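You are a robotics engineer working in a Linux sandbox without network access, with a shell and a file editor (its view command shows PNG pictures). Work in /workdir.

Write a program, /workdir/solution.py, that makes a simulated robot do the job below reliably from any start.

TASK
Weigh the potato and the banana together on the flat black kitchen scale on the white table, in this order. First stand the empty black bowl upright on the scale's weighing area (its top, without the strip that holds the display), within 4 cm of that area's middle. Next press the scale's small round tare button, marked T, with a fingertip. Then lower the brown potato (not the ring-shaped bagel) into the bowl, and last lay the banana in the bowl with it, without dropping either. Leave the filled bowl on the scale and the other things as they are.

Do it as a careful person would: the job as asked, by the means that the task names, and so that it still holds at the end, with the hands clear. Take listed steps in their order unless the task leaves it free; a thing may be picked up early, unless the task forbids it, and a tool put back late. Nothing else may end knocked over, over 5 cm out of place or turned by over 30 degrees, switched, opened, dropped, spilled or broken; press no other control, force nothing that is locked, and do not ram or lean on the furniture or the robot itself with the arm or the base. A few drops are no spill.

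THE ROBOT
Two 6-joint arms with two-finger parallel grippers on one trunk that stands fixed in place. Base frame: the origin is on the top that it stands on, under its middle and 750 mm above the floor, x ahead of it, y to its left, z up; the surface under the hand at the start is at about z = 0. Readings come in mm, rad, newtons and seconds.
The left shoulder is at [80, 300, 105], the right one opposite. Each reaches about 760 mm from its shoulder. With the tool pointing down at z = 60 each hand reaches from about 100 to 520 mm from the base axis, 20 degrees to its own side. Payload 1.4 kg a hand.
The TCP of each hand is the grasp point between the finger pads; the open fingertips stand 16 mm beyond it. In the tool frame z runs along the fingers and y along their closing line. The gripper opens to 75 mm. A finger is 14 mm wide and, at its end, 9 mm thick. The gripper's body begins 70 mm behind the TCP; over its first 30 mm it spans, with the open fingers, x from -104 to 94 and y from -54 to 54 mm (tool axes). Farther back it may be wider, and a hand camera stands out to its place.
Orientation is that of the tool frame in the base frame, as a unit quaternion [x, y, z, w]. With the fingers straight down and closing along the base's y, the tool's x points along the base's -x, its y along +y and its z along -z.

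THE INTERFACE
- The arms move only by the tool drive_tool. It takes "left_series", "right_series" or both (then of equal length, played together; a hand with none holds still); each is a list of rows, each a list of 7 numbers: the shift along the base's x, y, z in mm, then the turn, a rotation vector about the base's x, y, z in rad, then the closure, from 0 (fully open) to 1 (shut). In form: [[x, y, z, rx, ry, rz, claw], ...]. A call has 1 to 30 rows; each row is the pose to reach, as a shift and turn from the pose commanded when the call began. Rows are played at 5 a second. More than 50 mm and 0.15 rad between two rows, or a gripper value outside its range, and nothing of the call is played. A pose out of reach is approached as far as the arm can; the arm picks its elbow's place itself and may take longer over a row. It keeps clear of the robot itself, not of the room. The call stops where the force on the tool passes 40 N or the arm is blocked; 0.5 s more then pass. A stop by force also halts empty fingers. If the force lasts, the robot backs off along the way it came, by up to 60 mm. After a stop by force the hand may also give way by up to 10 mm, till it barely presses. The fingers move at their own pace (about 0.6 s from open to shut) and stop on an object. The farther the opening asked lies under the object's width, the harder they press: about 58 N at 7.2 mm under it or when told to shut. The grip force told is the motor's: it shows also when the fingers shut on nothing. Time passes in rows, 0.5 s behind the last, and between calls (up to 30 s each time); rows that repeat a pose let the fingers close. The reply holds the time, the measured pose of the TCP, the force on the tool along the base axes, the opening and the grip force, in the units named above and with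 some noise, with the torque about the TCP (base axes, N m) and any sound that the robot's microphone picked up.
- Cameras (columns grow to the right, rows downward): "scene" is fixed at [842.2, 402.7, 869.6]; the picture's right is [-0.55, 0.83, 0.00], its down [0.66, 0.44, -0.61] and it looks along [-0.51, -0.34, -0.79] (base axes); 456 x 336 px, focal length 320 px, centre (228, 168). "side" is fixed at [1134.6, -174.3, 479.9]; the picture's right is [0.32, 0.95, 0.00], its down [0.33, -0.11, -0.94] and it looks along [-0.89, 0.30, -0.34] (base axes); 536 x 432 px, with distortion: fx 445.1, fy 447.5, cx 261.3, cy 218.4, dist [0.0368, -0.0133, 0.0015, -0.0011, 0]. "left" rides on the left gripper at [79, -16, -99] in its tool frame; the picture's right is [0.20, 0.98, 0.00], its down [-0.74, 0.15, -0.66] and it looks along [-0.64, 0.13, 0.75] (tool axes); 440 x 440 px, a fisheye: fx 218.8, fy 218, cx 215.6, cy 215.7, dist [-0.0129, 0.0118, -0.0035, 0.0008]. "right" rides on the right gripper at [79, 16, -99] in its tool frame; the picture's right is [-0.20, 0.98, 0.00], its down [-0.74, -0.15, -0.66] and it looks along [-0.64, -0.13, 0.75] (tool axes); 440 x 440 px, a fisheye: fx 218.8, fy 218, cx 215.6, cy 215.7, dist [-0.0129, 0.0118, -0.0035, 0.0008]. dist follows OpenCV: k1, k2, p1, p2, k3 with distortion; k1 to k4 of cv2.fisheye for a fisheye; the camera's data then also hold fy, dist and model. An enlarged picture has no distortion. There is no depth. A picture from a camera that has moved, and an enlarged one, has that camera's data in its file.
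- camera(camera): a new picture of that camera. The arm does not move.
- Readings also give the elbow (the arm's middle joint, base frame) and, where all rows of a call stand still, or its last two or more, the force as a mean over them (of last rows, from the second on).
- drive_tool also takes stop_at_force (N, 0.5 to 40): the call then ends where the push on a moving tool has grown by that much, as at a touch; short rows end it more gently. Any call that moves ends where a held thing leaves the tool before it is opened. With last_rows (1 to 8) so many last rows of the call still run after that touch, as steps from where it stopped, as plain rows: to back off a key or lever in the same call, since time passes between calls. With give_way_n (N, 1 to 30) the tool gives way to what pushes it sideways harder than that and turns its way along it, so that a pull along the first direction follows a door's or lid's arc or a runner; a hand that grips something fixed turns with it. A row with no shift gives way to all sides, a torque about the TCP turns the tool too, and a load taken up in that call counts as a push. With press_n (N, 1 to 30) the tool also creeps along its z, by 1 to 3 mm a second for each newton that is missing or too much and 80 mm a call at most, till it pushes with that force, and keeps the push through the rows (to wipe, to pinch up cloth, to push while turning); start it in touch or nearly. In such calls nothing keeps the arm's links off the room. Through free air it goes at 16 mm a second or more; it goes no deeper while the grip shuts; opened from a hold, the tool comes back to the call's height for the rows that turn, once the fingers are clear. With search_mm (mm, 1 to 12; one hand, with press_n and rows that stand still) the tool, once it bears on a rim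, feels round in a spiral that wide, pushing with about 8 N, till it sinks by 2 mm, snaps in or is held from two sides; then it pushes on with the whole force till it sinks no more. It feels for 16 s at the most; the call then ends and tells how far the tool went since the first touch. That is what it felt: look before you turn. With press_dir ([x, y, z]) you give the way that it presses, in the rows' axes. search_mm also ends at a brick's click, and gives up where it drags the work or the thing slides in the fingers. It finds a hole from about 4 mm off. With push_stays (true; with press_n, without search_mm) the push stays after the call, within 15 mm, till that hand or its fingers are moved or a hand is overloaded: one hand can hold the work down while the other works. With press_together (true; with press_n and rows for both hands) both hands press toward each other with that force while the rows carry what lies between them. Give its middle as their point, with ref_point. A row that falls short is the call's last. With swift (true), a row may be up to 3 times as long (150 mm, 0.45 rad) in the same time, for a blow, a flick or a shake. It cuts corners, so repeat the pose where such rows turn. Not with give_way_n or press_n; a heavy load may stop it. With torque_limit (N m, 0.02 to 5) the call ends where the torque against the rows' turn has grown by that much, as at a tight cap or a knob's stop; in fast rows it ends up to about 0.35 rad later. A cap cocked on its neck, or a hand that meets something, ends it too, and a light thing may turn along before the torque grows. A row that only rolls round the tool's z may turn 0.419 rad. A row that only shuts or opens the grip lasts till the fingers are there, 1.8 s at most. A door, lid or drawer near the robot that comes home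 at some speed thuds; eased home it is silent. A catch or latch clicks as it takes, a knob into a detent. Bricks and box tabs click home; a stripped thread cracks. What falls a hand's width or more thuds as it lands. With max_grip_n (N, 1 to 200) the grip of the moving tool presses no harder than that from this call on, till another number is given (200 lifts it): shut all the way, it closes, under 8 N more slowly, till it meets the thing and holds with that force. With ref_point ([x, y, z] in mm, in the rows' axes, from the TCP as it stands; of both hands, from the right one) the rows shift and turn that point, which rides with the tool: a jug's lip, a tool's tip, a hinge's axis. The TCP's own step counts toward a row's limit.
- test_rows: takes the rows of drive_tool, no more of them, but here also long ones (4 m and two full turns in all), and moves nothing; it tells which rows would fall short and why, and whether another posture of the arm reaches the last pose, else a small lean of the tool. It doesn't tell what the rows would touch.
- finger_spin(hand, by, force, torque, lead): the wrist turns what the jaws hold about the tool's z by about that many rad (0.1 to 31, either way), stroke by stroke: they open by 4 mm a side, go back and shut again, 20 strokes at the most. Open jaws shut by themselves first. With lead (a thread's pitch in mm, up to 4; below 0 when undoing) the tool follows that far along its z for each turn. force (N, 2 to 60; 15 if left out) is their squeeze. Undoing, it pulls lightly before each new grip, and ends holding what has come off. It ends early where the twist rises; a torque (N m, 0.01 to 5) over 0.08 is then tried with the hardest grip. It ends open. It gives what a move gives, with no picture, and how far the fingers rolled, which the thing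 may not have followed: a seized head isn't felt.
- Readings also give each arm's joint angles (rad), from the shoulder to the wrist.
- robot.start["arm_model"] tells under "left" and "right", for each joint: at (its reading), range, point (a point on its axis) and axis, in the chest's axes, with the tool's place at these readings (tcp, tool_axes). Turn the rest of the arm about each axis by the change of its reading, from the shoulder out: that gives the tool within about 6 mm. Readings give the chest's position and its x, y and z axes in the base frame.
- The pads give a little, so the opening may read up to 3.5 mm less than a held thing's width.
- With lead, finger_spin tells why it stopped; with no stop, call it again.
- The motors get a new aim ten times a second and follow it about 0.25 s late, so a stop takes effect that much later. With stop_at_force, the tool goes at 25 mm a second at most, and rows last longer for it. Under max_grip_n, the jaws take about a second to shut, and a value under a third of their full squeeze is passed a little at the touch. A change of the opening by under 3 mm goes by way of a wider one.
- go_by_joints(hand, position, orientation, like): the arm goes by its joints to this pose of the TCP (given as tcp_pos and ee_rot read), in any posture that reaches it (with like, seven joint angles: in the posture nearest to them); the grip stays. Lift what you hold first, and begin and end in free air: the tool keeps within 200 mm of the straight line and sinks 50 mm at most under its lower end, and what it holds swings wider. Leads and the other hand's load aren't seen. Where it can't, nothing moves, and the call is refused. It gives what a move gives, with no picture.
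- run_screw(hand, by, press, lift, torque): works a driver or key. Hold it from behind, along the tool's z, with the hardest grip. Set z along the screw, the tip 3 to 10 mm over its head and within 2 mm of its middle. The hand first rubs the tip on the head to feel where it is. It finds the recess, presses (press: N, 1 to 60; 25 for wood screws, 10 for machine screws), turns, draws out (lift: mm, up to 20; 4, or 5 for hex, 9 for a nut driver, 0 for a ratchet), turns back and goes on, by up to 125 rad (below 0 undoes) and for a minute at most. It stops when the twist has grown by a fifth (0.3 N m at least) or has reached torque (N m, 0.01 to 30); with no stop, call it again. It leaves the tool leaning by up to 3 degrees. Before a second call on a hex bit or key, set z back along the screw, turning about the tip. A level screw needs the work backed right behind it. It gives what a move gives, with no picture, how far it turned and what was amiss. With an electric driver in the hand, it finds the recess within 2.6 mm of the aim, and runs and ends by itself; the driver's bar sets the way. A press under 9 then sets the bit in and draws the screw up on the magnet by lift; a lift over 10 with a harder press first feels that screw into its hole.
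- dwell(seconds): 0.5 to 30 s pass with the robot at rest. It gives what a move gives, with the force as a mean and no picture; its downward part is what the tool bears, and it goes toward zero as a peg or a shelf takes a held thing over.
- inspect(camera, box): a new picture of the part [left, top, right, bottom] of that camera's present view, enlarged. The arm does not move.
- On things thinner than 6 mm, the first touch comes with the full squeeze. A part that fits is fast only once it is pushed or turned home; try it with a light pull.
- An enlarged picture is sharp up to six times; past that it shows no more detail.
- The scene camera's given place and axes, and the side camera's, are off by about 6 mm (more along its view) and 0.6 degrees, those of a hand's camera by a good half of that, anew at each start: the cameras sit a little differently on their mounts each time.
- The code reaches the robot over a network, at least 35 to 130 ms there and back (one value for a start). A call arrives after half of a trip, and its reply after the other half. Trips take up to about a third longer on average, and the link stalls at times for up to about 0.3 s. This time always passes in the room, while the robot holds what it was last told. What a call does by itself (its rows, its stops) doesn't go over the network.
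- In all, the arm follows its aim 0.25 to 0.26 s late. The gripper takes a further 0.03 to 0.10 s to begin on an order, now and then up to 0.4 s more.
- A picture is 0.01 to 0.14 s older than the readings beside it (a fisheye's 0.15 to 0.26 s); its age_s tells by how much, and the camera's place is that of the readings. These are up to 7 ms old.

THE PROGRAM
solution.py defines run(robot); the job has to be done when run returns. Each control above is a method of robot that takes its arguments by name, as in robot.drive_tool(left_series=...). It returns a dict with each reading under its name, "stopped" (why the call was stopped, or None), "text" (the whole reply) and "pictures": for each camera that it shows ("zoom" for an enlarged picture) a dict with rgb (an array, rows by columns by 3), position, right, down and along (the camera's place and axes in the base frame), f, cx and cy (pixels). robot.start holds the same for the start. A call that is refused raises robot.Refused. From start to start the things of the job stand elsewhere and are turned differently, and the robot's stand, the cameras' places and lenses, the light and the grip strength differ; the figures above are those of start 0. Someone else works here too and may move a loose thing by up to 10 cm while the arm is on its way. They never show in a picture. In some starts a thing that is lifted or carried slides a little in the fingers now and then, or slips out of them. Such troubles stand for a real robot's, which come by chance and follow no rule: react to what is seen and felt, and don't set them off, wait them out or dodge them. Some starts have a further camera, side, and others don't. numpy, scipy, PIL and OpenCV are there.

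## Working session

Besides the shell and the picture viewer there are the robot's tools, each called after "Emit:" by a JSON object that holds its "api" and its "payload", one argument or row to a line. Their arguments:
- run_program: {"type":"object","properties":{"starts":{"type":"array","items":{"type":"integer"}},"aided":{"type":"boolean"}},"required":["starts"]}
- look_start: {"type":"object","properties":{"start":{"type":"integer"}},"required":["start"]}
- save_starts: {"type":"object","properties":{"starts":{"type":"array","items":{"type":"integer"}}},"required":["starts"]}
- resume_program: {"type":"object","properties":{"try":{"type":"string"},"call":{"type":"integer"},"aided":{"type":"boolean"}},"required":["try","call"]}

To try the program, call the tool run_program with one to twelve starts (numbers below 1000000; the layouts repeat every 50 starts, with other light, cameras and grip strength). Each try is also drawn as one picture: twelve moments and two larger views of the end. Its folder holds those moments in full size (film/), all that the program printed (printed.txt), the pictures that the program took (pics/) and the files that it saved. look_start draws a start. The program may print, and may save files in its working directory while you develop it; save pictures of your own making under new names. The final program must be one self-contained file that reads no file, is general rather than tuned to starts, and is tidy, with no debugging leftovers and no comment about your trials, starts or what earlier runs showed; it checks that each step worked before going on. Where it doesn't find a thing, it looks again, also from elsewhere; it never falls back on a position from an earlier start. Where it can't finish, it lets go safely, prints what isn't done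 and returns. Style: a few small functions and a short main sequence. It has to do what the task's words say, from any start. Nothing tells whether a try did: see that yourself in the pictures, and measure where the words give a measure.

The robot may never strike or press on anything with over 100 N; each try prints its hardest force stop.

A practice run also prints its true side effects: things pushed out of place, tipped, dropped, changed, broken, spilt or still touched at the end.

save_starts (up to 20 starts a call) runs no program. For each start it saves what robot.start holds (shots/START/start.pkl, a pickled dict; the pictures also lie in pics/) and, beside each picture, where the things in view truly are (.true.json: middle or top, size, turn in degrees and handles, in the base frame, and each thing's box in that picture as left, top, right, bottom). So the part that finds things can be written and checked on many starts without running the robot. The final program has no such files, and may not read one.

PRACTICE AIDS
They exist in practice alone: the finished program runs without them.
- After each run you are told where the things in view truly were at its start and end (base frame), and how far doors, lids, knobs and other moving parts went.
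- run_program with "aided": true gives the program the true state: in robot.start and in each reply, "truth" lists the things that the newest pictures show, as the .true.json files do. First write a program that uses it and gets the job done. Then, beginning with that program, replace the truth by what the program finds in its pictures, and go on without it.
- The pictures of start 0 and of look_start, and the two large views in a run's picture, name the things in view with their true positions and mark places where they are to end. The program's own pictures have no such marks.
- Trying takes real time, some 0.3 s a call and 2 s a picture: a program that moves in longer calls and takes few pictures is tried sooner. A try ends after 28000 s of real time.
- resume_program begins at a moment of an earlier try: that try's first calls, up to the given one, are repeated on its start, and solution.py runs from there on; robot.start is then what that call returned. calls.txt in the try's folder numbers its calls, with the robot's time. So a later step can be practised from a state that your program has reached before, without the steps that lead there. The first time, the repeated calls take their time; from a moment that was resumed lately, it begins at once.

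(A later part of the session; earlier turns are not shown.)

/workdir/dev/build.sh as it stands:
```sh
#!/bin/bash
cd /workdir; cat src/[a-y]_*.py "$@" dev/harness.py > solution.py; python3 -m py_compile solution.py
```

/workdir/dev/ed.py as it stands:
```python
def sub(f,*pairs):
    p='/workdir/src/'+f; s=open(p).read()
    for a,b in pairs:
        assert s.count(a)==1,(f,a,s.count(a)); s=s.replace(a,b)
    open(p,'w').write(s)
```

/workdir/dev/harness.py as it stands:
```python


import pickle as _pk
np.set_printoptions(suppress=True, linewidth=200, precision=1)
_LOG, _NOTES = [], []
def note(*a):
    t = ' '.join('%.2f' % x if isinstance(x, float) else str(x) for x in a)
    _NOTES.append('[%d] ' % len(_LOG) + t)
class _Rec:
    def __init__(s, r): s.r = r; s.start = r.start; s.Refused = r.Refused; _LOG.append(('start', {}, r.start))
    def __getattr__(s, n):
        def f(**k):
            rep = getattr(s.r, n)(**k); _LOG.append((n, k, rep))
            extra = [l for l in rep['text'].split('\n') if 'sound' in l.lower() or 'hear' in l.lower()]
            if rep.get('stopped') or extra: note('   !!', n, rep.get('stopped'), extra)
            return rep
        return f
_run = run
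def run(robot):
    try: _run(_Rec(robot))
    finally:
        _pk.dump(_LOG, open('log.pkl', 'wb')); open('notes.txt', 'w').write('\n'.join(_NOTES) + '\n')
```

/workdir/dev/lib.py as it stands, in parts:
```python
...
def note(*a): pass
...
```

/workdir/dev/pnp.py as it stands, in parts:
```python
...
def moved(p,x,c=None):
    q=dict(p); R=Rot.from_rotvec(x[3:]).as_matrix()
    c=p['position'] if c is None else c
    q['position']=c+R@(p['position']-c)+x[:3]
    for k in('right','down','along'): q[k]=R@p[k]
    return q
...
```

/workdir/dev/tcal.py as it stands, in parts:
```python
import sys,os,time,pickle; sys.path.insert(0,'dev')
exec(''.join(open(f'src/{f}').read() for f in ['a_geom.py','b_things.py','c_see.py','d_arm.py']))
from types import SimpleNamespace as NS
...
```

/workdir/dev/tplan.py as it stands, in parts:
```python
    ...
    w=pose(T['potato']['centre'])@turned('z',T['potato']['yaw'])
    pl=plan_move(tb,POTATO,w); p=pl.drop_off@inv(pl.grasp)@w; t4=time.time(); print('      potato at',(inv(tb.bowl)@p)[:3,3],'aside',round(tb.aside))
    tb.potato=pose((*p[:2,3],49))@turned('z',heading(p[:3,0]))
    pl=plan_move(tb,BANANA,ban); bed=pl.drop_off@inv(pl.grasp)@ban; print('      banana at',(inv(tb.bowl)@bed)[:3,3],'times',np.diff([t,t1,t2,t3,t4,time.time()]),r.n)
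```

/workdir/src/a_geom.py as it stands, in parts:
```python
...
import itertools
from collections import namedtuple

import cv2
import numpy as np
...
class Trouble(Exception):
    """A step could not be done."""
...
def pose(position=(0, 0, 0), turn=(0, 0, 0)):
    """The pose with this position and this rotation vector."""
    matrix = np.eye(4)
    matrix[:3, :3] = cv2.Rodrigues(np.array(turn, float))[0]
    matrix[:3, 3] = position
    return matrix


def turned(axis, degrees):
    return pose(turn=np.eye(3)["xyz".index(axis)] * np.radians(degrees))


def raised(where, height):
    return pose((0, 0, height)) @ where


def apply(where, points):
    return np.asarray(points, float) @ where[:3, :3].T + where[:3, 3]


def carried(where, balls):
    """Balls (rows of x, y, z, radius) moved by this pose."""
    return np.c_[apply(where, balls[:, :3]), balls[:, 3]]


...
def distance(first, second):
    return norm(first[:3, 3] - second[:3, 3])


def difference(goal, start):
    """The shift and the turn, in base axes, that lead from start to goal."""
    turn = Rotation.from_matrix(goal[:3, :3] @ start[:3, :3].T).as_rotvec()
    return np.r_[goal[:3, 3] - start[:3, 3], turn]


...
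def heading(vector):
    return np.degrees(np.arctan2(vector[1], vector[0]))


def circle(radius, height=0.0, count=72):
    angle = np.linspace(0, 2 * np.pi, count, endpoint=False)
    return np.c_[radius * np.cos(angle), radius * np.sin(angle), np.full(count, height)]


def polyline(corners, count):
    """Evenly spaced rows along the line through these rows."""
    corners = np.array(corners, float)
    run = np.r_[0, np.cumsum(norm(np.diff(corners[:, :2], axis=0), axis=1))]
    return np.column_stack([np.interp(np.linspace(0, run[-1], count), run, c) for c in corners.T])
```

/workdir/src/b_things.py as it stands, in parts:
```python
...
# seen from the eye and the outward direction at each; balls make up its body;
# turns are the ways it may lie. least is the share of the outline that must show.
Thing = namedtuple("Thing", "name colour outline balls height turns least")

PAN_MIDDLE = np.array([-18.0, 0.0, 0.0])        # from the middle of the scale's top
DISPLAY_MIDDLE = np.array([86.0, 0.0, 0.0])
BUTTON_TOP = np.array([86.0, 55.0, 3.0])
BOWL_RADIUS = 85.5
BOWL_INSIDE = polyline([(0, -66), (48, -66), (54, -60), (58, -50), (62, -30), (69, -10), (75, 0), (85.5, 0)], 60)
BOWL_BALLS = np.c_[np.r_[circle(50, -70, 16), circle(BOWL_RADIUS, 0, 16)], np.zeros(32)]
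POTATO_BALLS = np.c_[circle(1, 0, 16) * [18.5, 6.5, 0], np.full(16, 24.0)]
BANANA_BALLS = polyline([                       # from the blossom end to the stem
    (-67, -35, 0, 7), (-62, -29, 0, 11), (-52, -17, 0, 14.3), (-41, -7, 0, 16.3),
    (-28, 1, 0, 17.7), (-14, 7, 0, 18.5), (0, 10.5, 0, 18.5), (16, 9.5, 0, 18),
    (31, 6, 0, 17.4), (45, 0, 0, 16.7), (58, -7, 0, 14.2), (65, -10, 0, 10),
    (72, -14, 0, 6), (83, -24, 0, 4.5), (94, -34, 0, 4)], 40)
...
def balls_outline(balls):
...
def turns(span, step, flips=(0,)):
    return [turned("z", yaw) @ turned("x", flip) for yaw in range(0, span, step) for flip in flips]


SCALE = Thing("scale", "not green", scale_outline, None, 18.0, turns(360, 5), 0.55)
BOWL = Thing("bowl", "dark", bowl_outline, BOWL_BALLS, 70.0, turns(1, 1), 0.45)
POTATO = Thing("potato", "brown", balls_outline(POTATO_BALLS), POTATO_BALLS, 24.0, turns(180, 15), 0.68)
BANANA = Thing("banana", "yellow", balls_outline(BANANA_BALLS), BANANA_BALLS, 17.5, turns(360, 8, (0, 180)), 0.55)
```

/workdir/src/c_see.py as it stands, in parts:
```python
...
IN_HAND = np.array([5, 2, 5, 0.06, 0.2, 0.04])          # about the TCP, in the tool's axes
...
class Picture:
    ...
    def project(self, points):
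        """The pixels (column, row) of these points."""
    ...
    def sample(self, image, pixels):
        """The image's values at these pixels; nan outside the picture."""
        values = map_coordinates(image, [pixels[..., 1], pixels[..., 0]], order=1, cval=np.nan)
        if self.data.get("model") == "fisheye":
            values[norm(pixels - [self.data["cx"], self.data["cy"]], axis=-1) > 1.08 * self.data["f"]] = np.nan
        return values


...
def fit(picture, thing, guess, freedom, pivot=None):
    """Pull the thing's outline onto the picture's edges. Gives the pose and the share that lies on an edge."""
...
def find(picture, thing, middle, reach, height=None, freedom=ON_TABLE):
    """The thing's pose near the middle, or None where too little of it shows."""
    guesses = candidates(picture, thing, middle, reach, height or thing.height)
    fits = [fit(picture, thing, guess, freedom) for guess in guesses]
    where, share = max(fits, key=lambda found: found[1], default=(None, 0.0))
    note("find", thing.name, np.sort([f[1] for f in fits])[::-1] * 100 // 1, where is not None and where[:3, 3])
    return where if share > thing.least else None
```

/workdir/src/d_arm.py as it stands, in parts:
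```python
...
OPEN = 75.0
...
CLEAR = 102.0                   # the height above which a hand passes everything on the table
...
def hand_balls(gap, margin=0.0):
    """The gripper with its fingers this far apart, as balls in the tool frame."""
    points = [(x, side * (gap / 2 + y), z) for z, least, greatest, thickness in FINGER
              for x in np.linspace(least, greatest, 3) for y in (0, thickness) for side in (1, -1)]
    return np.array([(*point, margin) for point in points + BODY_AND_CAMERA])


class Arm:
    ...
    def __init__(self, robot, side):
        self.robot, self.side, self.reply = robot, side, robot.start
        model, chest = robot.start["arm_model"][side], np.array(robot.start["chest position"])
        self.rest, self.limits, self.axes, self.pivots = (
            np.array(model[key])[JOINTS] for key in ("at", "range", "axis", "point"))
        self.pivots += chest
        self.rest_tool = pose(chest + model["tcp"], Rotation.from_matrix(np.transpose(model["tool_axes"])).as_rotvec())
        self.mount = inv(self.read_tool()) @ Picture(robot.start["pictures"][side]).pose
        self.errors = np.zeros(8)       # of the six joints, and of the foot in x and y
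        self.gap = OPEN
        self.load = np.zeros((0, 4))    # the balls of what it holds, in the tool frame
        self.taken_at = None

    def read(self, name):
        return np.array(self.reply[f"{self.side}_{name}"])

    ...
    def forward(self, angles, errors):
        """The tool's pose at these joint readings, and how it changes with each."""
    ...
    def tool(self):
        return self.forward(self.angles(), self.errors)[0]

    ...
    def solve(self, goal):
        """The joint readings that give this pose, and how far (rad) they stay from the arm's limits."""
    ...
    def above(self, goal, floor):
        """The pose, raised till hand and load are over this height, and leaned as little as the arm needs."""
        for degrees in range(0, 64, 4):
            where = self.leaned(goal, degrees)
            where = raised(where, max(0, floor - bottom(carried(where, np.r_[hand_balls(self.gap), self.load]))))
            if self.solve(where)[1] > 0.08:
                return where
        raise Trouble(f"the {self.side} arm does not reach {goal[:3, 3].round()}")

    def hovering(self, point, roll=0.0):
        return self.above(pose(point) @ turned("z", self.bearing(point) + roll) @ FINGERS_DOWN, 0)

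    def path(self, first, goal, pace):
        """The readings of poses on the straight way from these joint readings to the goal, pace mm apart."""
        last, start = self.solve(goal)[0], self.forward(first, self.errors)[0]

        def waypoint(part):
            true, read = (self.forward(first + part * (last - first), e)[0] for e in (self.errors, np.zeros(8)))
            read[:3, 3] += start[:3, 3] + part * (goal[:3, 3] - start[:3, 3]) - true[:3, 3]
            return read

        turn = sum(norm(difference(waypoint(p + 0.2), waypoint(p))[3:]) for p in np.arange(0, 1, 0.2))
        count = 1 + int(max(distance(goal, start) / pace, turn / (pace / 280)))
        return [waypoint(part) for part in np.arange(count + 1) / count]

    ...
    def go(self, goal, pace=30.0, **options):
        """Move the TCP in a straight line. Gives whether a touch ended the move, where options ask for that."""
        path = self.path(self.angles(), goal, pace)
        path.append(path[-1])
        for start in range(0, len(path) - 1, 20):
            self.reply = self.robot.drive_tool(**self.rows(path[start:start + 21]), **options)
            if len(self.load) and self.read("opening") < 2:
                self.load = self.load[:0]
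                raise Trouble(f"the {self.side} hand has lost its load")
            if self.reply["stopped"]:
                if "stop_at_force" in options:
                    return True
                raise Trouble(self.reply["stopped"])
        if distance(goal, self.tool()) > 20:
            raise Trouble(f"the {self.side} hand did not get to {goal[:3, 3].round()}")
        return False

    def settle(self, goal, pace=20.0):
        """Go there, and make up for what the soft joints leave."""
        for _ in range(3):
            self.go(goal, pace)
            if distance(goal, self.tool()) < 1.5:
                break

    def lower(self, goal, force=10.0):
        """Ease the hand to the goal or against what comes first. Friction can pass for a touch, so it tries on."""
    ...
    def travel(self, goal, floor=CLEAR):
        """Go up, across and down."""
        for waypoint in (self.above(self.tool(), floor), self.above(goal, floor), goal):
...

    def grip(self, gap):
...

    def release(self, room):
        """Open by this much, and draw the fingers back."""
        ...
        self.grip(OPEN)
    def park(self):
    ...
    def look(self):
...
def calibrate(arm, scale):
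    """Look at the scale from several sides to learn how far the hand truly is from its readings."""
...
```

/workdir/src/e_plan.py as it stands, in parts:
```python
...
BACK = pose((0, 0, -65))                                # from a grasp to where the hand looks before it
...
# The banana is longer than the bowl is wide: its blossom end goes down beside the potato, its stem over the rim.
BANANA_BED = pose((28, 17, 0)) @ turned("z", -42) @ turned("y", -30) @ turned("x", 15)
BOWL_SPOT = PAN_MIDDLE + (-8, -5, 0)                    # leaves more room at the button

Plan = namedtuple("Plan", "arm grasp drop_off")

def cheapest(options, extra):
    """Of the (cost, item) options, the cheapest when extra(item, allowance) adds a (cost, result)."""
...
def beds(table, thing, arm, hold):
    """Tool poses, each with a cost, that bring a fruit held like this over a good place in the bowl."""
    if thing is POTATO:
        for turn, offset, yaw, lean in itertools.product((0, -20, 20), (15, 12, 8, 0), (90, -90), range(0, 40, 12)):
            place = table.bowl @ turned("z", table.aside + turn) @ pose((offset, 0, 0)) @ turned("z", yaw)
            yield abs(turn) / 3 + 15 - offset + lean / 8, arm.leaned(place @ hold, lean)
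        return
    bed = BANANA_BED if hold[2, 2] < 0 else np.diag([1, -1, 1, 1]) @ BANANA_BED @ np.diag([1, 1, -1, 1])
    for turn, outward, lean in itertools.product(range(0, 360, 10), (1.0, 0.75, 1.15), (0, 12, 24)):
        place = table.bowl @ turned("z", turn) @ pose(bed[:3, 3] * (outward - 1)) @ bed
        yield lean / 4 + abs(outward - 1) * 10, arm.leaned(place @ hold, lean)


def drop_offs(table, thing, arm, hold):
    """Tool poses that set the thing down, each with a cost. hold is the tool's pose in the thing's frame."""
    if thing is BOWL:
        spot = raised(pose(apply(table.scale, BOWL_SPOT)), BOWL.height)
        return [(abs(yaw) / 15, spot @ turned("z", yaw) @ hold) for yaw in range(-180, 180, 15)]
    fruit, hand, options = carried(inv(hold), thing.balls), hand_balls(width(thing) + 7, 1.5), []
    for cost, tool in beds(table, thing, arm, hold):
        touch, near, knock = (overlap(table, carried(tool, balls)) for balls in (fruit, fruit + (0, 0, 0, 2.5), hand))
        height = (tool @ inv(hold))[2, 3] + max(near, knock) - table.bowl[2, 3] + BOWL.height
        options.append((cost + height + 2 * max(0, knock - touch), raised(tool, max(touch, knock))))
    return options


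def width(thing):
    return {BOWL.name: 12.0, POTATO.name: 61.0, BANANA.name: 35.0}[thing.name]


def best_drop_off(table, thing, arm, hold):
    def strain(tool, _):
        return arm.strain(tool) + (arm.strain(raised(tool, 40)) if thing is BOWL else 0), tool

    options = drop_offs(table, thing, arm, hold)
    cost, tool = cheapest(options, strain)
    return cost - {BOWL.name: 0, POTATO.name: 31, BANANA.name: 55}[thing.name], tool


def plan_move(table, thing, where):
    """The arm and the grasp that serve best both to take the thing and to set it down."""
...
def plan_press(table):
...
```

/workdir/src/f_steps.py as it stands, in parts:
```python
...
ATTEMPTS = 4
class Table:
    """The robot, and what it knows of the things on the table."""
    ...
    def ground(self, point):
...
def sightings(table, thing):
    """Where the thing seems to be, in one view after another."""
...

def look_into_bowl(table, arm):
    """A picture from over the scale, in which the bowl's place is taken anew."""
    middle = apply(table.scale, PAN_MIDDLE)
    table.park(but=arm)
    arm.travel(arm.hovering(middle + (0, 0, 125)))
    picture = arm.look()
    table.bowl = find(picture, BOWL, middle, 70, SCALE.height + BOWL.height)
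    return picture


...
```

```bash
cd /workdir/dev; cp -r ../src ../src_v008; cat > x3.py <<'E'
from ed import sub
sub('b_things.py',
 ("BOWL_INSIDE = polyline([(0, -66), (48, -66), (54, -60), (58, -50), (62, -30), (69, -10), (75, 0), (85.5, 0)], 60)",
  "BOWL_INSIDE = polyline([(0, -66), (52, -66), (58, -60), (61, -50), (64, -30), (69, -10), (75, 0), (85.5, 0)], 60)"),
 ("DISPLAY_MIDDLE = np.array([86.0, 0.0, 0.0])\n","DISPLAY_MIDDLE = np.array([86.0, 0.0, 0.0])\n"),
 ('''# turns are the ways it may lie. least is the share of the outline that must show.
Thing = namedtuple("Thing", "name colour outline balls height turns least")''',
  '''# turns are the ways it may lie. least is the share of the outline that must show,
# height that of its frame over the table, width the fingers' opening when they hold it.
Thing = namedtuple("Thing", "name colour outline balls turns least height width")'''),
 ('''SCALE = Thing("scale", "not green", scale_outline, None, 18.0, turns(360, 5), 0.55)
BOWL = Thing("bowl", "dark", bowl_outline, BOWL_BALLS, 70.0, turns(1, 1), 0.45)
POTATO = Thing("potato", "brown", balls_outline(POTATO_BALLS), POTATO_BALLS, 24.0, turns(180, 15), 0.68)
BANANA = Thing("banana", "yellow", balls_outline(BANANA_BALLS), BANANA_BALLS, 17.5, turns(360, 8, (0, 180)), 0.55)''',
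 '''SCALE = Thing("scale", "not green", scale_outline, None, turns(360, 5), 0.55, 18.0, None)
BOWL = Thing("bowl", "dark", bowl_outline, BOWL_BALLS, turns(1, 1), 0.42, 70.0, 11.0)
POTATO = Thing("potato", "brown", balls_outline(POTATO_BALLS), POTATO_BALLS, turns(180, 15), 0.68, 24.0, 59.0)
BANANA = Thing("banana", "yellow", balls_outline(BANANA_BALLS), BANANA_BALLS, turns(360, 8, (0, 180)), 0.55, 17.5, 30.0)'''))
sub('d_arm.py',
 ("        self.pivots += chest\n","        self.pivots += chest\n        self.limits[2, 0] = 0.42        # the elbow stays bent\n"),
 ('''        """The readings of poses on the straight way from these joint readings to the goal, pace mm apart."""
        last, start = self.solve(goal)[0], self.forward(first, self.errors)[0]
''','''        """The readings on the way from these joint readings to the goal: straight, or in a level arc if the hand turns."""
        last, start = self.solve(goal)[0], self.forward(first, self.errors)[0]
        straight = norm(difference(goal, start)[3:]) < 0.25 and distance(goal, start) < 150
'''),
 ('''            read[:3, 3] += start[:3, 3] + part * (goal[:3, 3] - start[:3, 3]) - true[:3, 3]
''','''            off_line = start[:3, 3] + part * (goal[:3, 3] - start[:3, 3]) - true[:3, 3]
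            read[:3, 3] += off_line if straight else (0, 0, max(0, off_line[2]))
'''),
 ('''"""Move the TCP in a straight line. Gives whether a touch ended the move, where options ask for that."""''',
  '''"""Move the hand to the goal, pace mm a row; with stop_at_force, only as far as a touch."""'''),
 ('''                if "stop_at_force" in options:
                    return True
''','''                if "stop_at_force" in options:
                    return
'''),
 ('''{goal[:3, 3].round()}")
        return False
''','''{goal[:3, 3].round()}")
'''))
sub('e_plan.py',
 ('''BANANA_BED = pose((28, 17, 0)) @ turned("z", -42) @ turned("y", -30) @ turned("x", 15)''',
  '''BANANA_BED = pose((23, 20, 0)) @ turned("z", -39) @ turned("y", -29) @ turned("x", 20)'''),
 ('''(0, -20, 20), (15, 12, 8, 0), (90, -90), range(0, 40, 12)):''','''(0, -20, 20), (10, 7, 4, 0), (90, -90), range(0, 40, 8)):'''),
 ('''abs(turn) / 3 + 15 - offset + lean / 8''','''abs(turn) / 3 + 10 - offset + lean / 8'''),
 ('''    fruit, hand, options = carried(inv(hold), thing.balls), hand_balls(width(thing) + 7, 1.5), []
''','''    fruit, options = carried(inv(hold), thing.balls), []
    hand = hand_balls(thing.width + LET_GO, 4.0 if thing is POTATO else 2.0)
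'''),
 ('''def width(thing):
    return {BOWL.name: 12.0, POTATO.name: 61.0, BANANA.name: 35.0}[thing.name]


''',''),
 ('''Plan = namedtuple''','''LET_GO = 7.0                                            # how far the fingers open inside the bowl

Plan = namedtuple'''),
 ('''at the button

LET_GO''','''at the button
LET_GO'''),
 ('''POTATO.name: 31, BANANA.name: 55}''','''POTATO.name: 28, BANANA.name: 52}'''))
E
python3 x3.py; python3 - <<'E'
s=open('/workdir/src/f_steps.py').read()
a=s.index('def look_into_bowl')
s=s[:a]+'''def follow_bowl(table, picture):
    """Take the bowl's place on the scale anew from this picture, and with it the potato's. Gives whether it shows."""
    seen = find(picture, BOWL, apply(table.scale, PAN_MIDDLE), 60, SCALE.height + BOWL.height)
    if seen is not None:
        if table.potato is not None:
            table.potato = seen @ inv(table.bowl) @ table.potato
        table.bowl = seen
    return seen is not None


def look_into_bowl(table):
    """A picture that shows the bowl from above, if it stands near the middle of the weighing area."""
    arm, middle = min(table.arms, key=lambda arm: distance(arm.tool(), table.scale)), apply(table.scale, PAN_MIDDLE)
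    table.park(but=arm)
    for roll in (0, 50, -50):
        arm.travel(arm.hovering(middle + (0, 0, 135), roll))
        picture = arm.look()
        if follow_bowl(table, picture):
            note("bowl off", norm(table.bowl[:2, 3] - middle[:2]))
            return picture if norm(table.bowl[:2, 3] - middle[:2]) < 34 else None
    return None


def shows_in_bowl(table, picture, fruit):
    """Whether enough of the fruit's colour shows within the rim."""
    disc = np.concatenate([circle(radius, 0, 3 * radius) for radius in range(2, 72, 2)])
    area = 4 * np.nansum(picture.sample(picture.maps[fruit.colour], picture.project(apply(table.bowl, disc))))
    note("area", fruit.name, area)
    return area > 700


# ---------------------------------------------------------------- handling

def approach(table, thing):
    """Bring a hand to just before the thing, following it if it is moved. Gives the plan and the thing's pose."""
    for where in sightings(table, thing):
        for _ in range(ATTEMPTS):
            where = raised(where, table.ground(where[:3, 3]) + thing.height - where[2, 3])
            plan = plan_move(table, thing, where)
            table.park(but=plan.arm)
            plan.arm.travel(plan.arm.above(plan.grasp @ BACK, 0))
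            seen = find(plan.arm.look(), thing, where[:3, 3], 130, where[2, 3])
            if seen is None:
                break
            if thing is POTATO and seen[:3, 0] @ where[:3, 0] < 0:
                seen = seen @ turned("z", 180)
            note("seen", difference(seen, where)[:3], np.degrees(difference(seen, where)[3:]))
            if distance(seen, where) < 18 and norm(difference(seen, where)[3:]) < 0.25:
                return plan._replace(grasp=seen @ inv(where) @ plan.grasp), seen
            where = seen


def pick_up(table, thing):
    """Take the thing. Gives the arm that has it, and the tool's pose in the thing's frame."""
    (arm, grasp, _), where = approach(table, thing)
    arm.grip(thing.width + 35)
    arm.settle(arm.above(grasp @ pose((0, 0, -38)), 0))
    arm.lower(grasp, 15.0)
    arm.grip(0)
    note("gripped", arm.read("opening"), arm.read("grip_force"))
    if abs(arm.read("opening") - thing.width) > 8 or distance(arm.tool(), grasp) > 10:
        raise Trouble(f"the grip on the {thing.name} is not good")
    arm.taken_at = arm.tool()
    hold = inv(where) @ arm.taken_at
    arm.load = carried(inv(hold), thing.balls)
    arm.go(arm.above(arm.taken_at, where[2, 3] - thing.height + 30), 10.0)
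    return arm, hold


def measure_hold(arm, picture, thing, hold):
    """How the thing sits in the fingers by this picture."""
    freedom = IN_HAND * np.repeat([1, thing is not POTATO], 3)
    seen, share = fit(picture, thing, arm.tool() @ inv(hold), freedom, arm.tool())
    change = difference(inv(arm.tool()) @ seen, inv(hold))
    note("in hand", share, change[:3], np.degrees(change[3:]), arm.read("opening"))
    if share > 0.3:
        hold = inv(seen) @ arm.tool()
        arm.load = carried(inv(hold), thing.balls)
    return hold


def carry(table, thing, arm, hold):
    """Take the thing to just over its place, minding how it sits in the hand and where the bowl stands."""
    floor = 52.0 if thing is BOWL else CLEAR
    for arrived in (False, True):
        picture = arm.look()
        hold = measure_hold(arm, picture, thing, hold)
        if arrived and thing is not BOWL:
            follow_bowl(table, picture)
        drop_off = best_drop_off(table, thing, arm, hold)[1]
        if drop_off is None:
            raise Trouble(f"the {thing.name} sits too badly in the hand")
        arm.travel(arm.above(drop_off, floor), floor)
    return drop_off, hold


def bring(table, thing):
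    """Take the thing, lower it at its place till it rests, and let go."""
    arm, hold = pick_up(table, thing)
    drop_off, hold = carry(table, thing, arm, hold)
    arm.settle(arm.above(raised(drop_off, 22), 0), 12.0)
    arm.lower(raised(drop_off, -2))
    note("placed", thing.name, (arm.tool() @ inv(hold))[:3, 3])
    if thing is POTATO:
        table.potato = arm.tool() @ inv(hold)
    arm.release(30 if thing is BOWL else LET_GO)


def recover(table):
    """Put back what a hand still holds, and open the hands."""
    for _, arm in itertools.product(range(ATTEMPTS), table.arms):
        with suppress(Trouble, table.robot.Refused):
            if len(arm.load):
                arm.travel(arm.above(raised(arm.taken_at, 15), 0))
                arm.lower(arm.taken_at)
            if arm.gap < OPEN:
                arm.release(20)


def attempts(table, action, *arguments):
    """Do the action again and again, tidying up after each that goes wrong."""
    for _ in range(ATTEMPTS):
        try:
            action(table, *arguments)
        except (Trouble, table.robot.Refused) as trouble:
            print(f"{trouble}; looking again")
            recover(table)
        yield


# ---------------------------------------------------------------- the job

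def find_scale(table):
    for table.scale in sightings(table, SCALE):
        with suppress(Trouble):
            for arm in table.arms:
                table.park(but=arm)
                calibrate(arm, table.scale)
            return


def place_bowl(table):
    for _ in attempts(table, bring, BOWL):
        if look_into_bowl(table):
            return
    raise Trouble("the bowl does not stand on the scale")


def press_tare(table):
    """Press till the button clicks, feeling round its place if it does not at once."""
    table.park()
    arm, press = plan_press(table)
    arm.grip(0)
    arm.travel(arm.above(raised(press, 35), 0))
    for x, y, depth in [(0, 0, 6), (0, 0, 9), (6, 0, 9), (-6, 0, 9), (0, 6, 9), (0, -6, 9)]:
        arm.settle(pose((x, y, 12)) @ press)
        arm.go(pose((x, y, -depth)) @ press, 3.0, stop_at_force=2.0 * depth)
        clicked = "click" in arm.reply["text"]
        note("pressed", clicked, difference(arm.tool(), press)[:3], arm.read("contact_force"))
        arm.go(pose((x, y, 15)) @ press)
        if clicked:
            return arm.release(0)
    raise Trouble("the tare button does not click")


def add_fruit(table, fruit):
    for _ in attempts(table, bring, fruit):
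        picture = look_into_bowl(table)
        if picture is None:
            raise Trouble("the bowl has left its place")
        if shows_in_bowl(table, picture, fruit):
            return picture
    raise Trouble(f"the {fruit.name} is not in the bowl")


def add_potato(table):
    """Put the potato a little aside, away from where the banana can best be laid."""
    banana = next(sightings(table, BANANA))
    plan = plan_move(table, BANANA, banana)
    bed = plan.drop_off @ inv(plan.grasp) @ banana
    table.aside = heading(bed[:3, 0] - bed[:3, 1])
    picture = add_fruit(table, POTATO)
    seen = find(picture, POTATO, table.bowl[:3, 3], 40, table.bowl[2, 3] + BOWL_INSIDE[0, 1] + POTATO.height)
    table.potato = table.potato if seen is None else seen


def add_banana(table):
    if not shows_in_bowl(table, add_fruit(table, BANANA), POTATO):
        raise Trouble("the potato does not show beside the banana")


def run(robot):
    table = Table(robot)
    steps = [(find_scale, "find the scale"), (place_bowl, "stand the bowl on the scale"), (press_tare, "tare"),
             (add_potato, "put the potato in the bowl"), (add_banana, "lay the banana in the bowl")]
    try:
        while steps:
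            steps[0][0](table)
            steps.pop(0)
        print("Done: the potato and the banana are in the tared bowl on the scale.")
    except (Trouble, robot.Refused) as trouble:
        print(f"{trouble}. Not done: {', '.join(name for _, name in steps)}.")
        recover(table)
    with suppress(Trouble, robot.Refused):
        table.park()
'''
open('/workdir/src/f_steps.py','w').write(s)
E
cat > x3.py <<'E'
from ed import sub
sub('a_geom.py',("from collections import namedtuple\n","from collections import namedtuple\nfrom contextlib import suppress\n"))
sub('d_arm.py',("""                return True
    return False""","""                return
    raise Trouble(f"the {arm.side} hand does not find the scale")"""))
E
python3 x3.py; sed -i 's/^    pl=plan_move(tb,POTATO,w)/    pl=plan_move(tb,POTATO,w)/' tplan.py; ./build.sh; time python3 tplan.py 0 1 3 4 6 8 11 17 28
```

```text
start 0
    plan bowl left 13.9 [405.6 327.   56.3] [ 31.   -0.  -47.8] [315.   19.   74.3] [ 31.   -0.  -47.8]
    press left 27.2 [495.6  80.9  37.5] [  5.  -15.8 -54.5] 31.3
    plan banana left 14.4 [202.  116.8  20. ] [  0.  -0. -57.] [430.2  21.5  89.9] [ 31.7  -6.8 -46.8]
    plan potato right 18.9 [ 314. -204.   24.] [ 13.3  -6.5 -55.1] [385.2  12.1  46. ] [ 14.8  -0.3 -55.1]
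      potato at [ -0.1  -7.  -42. ] aside -91
    plan banana left 27.6 [202.  116.8  20. ] [  0.  -0. -57.] [434.1  23.9  95.4] [ 31.7  -6.8 -46.8]
      banana at [ 30.   18.1 -10.2] times [ 3.5  1.2  3.4  1.8 19.2] 6
start 1
    plan bowl left 9.4 [240.  379.4  56.3] [  0.  -31.  -47.8] [401.5 107.8  74.3] [  0.  -31.  -47.8]
    press left 27.4 [511.  100.2  37.5] [  5.8 -15.5 -54.5] 34.2
    plan banana left 14.5 [224.7 132.   20. ] [  0.  -0. -57.] [446.   32.1  89.9] [ 30.1 -12.2 -46.8]
    plan potato right 21.3 [ 358. -155.   24.] [ -2.3  14.6 -55.1] [400.1  30.5  46. ] [ 14.5  -2.8 -55.1]
      potato at [ -1.3  -6.9 -42. ] aside -101
    plan banana left 27.7 [224.7 132.   20. ] [  0.  -0. -57.] [450.3  33.7  95.4] [ 30.1 -12.2 -46.8]
      banana at [ 32.7  12.6 -10.2] times [ 3.2  1.2  3.6  2.5 14.4] 7
start 3
    plan bowl left 12.8 [377.6 273.   56.3] [ 31.   -0.  -47.8] [280.9 -32.6  74.3] [ 31.   -0.  -47.8]
    press left 26.5 [462.1  31.5  37.2] [  3.  -16.3 -54.5] 9.8
    plan banana left 15.8 [179.3  62.6  20. ] [  0.  -0. -57.] [392.5 -15.   89.9] [ 32.2   4.5 -46.8]
    plan potato right 18.4 [ 288. -174.   24.] [ 14.7   1.  -55.1] [353.5 -39.3  46. ] [ 14.    4.8 -55.1]
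      potato at [  2.3  -6.6 -42. ] aside -71
    plan banana left 28.9 [179.3  62.6  20. ] [  0.  -0. -57.] [395.4 -11.4  95.4] [ 32.2   4.5 -46.8]
      banana at [ 22.1  27.2 -10.2] times [ 3.4  1.4  2.   1.7 15.4] 6
start 4
    plan bowl left 15.0 [429.  235.2  56.3] [ 30.   -8.  -47.8] [325.7  -7.5  74.3] [ 30.   -8.  -47.8]
    press left 28.8 [503.6  35.4  37.8] [  3.9 -16.1 -54.5] 41.9
    plan banana left 16.3 [219.3  69.9  20. ] [  0.  -0. -57.] [429.6 -52.6  89.9] [ 19.9 -25.6 -46.8]
    plan potato right 15.3 [ 241. -283.   24.] [ -0.5  14.7 -55.1] [389.1 -31.   46. ] [ 11.1  -9.7 -55.1]
      potato at [ -4.6  -5.3 -42. ] aside -131
    plan banana left 29.5 [219.3  69.9  20. ] [  0.  -0. -57.] [434.1 -53.3  95.4] [ 19.9 -25.6 -46.8]
      banana at [ 34.6  -5.5 -10.2] times [ 3.7  2.1  4.8  2.5 22.2] 8
start 6
    plan bowl right 10.5 [ 322.  -271.2   56.3] [ 30.    8.  -47.8] [189.2  -7.3  74.3] [ 30.    8.  -47.8]
    press left 18.8 [143.5 -48.4  37.5] [ 11.5   2.8 -55.8] -91.0
    plan banana right 24.0 [427.7 -82.5  21. ] [ 14.7  -0.8 -55.1] [300.8  20.5  90.8] [ 23.4   9.9 -51. ]
    plan potato left 20.2 [405. 239.  24.] [  0.   0. -57.] [258.7   1.1  48. ] [  4.4  -6.6 -56.4]
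      potato at [  1.5  -9.9 -40. ] aside -81
    plan banana right 33.5 [427.7 -82.5  21. ] [ 14.7  -0.8 -55.1] [300.8  20.5  95.7] [ 23.4   9.9 -51. ]
      banana at [ 23.   20.  -11.2] times [2.4 0.4 1.8 1.3 5.7] 11
start 8
    plan bowl right 12.4 [ 347.1 -182.2   56.3] [ 26.9  15.5 -47.8] [186.8  80.3  74.3] [ 26.9  15.5 -47.8]
    press left 16.4 [134.3  55.8  38. ] [ 14.7  -7.6 -54.5] -57.7
    plan banana left 25.2 [421.9  20.4  21. ] [ 14.7  -0.9 -55.1] [220.5  80.1  90.8] [-11.6 -22.6 -51. ]
    plan potato left 31.6 [244.3 331.6  27. ] [ -6.4   7.6 -56.1] [242.9 119.7  50. ] [ -1.8   1.  -57. ]
      potato at [ -5.    4.3 -41. ] aside 139
    plan banana left 39.2 [421.9  20.4  21. ] [ 14.7  -0.9 -55.1] [219.7  75.6  97.3] [-11.6 -22.6 -51. ]
      banana at [ -5.5 -34.6  -9.5] times [2.  0.4 1.9 1.9 9.9] 11
start 11
    plan bowl left 11.4 [345.6 299.   56.3] [ 31.   -0.  -47.8] [324.1 -21.7  74.3] [ 31.   -0.  -47.8]
    press left 28.7 [504.   40.1  37.8] [  4.  -16.1 -54.5] 42.3
    plan banana left 16.2 [216.9  71.9  20. ] [  0.  -0. -57.] [435.7  -4.   89.9] [ 32.2   4.5 -46.8]
    plan potato right 26.3 [ 510. -214.   24.] [  5.8  13.6 -55.1] [396.7 -28.3  46. ] [ 14.    4.8 -55.1]
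      potato at [  2.3  -6.6 -42. ] aside -71
    plan banana left 29.4 [216.9  71.9  20. ] [  0.  -0. -57.] [438.6  -0.5  95.4] [ 32.2   4.5 -46.8]
      banana at [ 22.1  27.2 -10.2] times [ 2.3  1.4  3.2  1.2 17.3] 6
start 17
    plan bowl left 8.8 [255.2 400.8  56.3] [ 22.  -22.  -47.8] [303.1  77.   74.3] [ 22.  -22.  -47.8]
    press left 25.9 [463.4  88.5  37.5] [  4.7 -15.9 -54.5] 30.4
    plan banana left 13.6 [179.2 123.9  20. ] [  0.  -0. -57.] [385.6  57.9  89.9] [ 28.7  15.2 -46.8]
    plan potato right 21.7 [ 239. -208.   24.] [  0.   0. -57.] [357.3  21.8  48.5] [  5.4   5.8 -56.4]
      potato at [  4.4  -5.4 -39.5] aside -51
    plan banana left 26.9 [179.2 123.9  20. ] [  0.  -0. -57.] [387.1  62.3  95.4] [ 28.7  15.2 -46.8]
      banana at [ 11.4  33.1 -10.2] times [ 1.7  0.7  2.4  1.3 13.9] 9
start 28
    plan bowl left 15.2 [439.6 298.   56.3] [ 31.   -0.  -47.8] [336.8  25.8  74.3] [ 31.   -0.  -47.8]
    press left 27.8 [517.1  87.8  37.5] [  5.5 -15.6 -54.5] 33.2
    plan banana left 14.9 [227.3 120.5  20. ] [  0.  -0. -57.] [451.7  20.5  89.9] [ 30.1 -12.2 -46.8]
    plan potato right 23.4 [ 416. -156.   24.] [  8.7 -11.9 -55.1] [405.8  18.9  46. ] [ 14.5  -2.8 -55.1]
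      potato at [ -1.3  -6.9 -42. ] aside -101
    plan banana left 28.1 [227.3 120.5  20. ] [  0.  -0. -57.] [456.   22.1  95.4] [ 30.1 -12.2 -46.8]
      banana at [ 32.7  12.6 -10.2] times [2.7 0.9 2.4 1.6 8.8] 6
real	3m54.149s
user	3m51.058s
sys	0m2.292s
```

```bash
cd /workdir/dev; cat > x3.py <<'E'
from ed import sub
sub('e_plan.py',
 ('''pose((23, 20, 0)) @ turned("z", -39) @ turned("y", -29) @ turned("x", 20)''','''pose((25, 23, 0)) @ turned("z", -40) @ turned("y", -28) @ turned("x", 23)'''),
 ("(1.0, 0.75, 1.15), (0, 12, 24)","(1.0, 0.88, 1.1), (0, 10, 22)"),
 ('''        height = (tool @ inv(hold))[2, 3] + max(near, knock) - table.bowl[2, 3] + BOWL.height
        options.append((cost + height + 2 * max(0, knock - touch), raised(tool, max(touch, knock))))
''','''        depth = table.bowl[2, 3] - (tool @ inv(hold))[2, 3] - max(near, knock)
        cost += max(0, (40 if thing is POTATO else 12) - depth) + 2 * max(0, knock - touch)
        options.append((cost, raised(tool, max(touch, knock))))
'''),
 ('''    options = drop_offs(table, thing, arm, hold)
    cost, tool = cheapest(options, strain)
    return cost - {BOWL.name: 0, POTATO.name: 28, BANANA.name: 52}[thing.name], tool
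''','''    return cheapest(drop_offs(table, thing, arm, hold), strain)
'''))
E
python3 x3.py; sed -i 's/tb.potato=pose((\*p\[:2,3\],49))/tb.potato=pose((*p[:2,3],46))/' tplan.py; ./build.sh; time python3 tplan.py 0 4 6 8 | grep -v "bowl\|press"
```

```text
start 0
    plan banana left 10.5 [202.  116.8  20. ] [  0.  -0. -57.] [427.9  28.9  89.9] [ 33.2   1.2 -46.3]
    plan potato right 16.9 [ 314. -204.   24.] [ 13.3  -6.5 -55.1] [386.5  12.1  46. ] [ 14.6   2.4 -55.1]
      potato at [  1.1  -6.9 -42. ] aside -81
    plan banana left 15.0 [202.  116.8  20. ] [  0.  -0. -57.] [432.4  23.5  93.6] [ 32.9  -4.6 -46.3]
      banana at [ 28.6  18.3 -11.9] times [3.4 1.1 0.6 1.4 3.1] 6
start 4
    plan banana left 12.4 [219.3  69.9  20. ] [  0.  -0. -57.] [436.2 -15.9  89.9] [ 33.2   1.2 -46.3]
    plan potato right 13.3 [ 241. -283.   24.] [ -0.5  14.7 -55.1] [394.8 -32.6  46. ] [ 14.6   2.4 -55.1]
      potato at [  1.1  -6.9 -42. ] aside -81
    plan banana left 17.0 [219.3  69.9  20. ] [  0.  -0. -57.] [440.7 -21.2  93.6] [ 32.9  -4.6 -46.3]
      banana at [ 28.6  18.3 -11.9] times [3.2 1.8 1.  2.1 4.2] 8
start 6
    plan banana right 20.8 [427.7 -82.5  21. ] [ 14.7  -0.8 -55.1] [299.6  20.   91.1] [ 24.1  12.4 -50.1]
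    plan potato left 18.3 [405. 239.  24.] [  0.   0. -57.] [258.8   1.1  48.1] [  4.4  -6.6 -56.4]
      potato at [  1.6  -9.9 -39.9] aside -81
    plan banana right 21.8 [427.7 -82.5  21. ] [ 14.7  -0.8 -55.1] [299.8  30.5  92.3] [ 21.6  16.4 -50.1]
      banana at [ 20.6  27.  -14.4] times [3.  0.5 1.4 1.2 2. ] 11
start 8
    plan banana left 22.0 [421.9  20.4  21. ] [ 14.7  -0.9 -55.1] [207.5  99.2  91.1] [-21.6 -16.4 -50.1]
    plan potato left 26.9 [244.3 331.6  27. ] [ -6.4   7.6 -56.1] [244.6 124.4  50.4] [  2.5   3.9 -56.8]
      potato at [ -3.    9.2 -40.6] aside 109
    plan banana left 23.0 [421.9  20.4  21. ] [ 14.7  -0.9 -55.1] [205.1  95.9  92.3] [-21.6 -16.4 -50.1]
      banana at [-20.6 -27.  -14.4] times [2.6 0.4 1.2 1.9 2.4] 11
real	0m52.977s
user	0m51.838s
sys	0m1.056s
```

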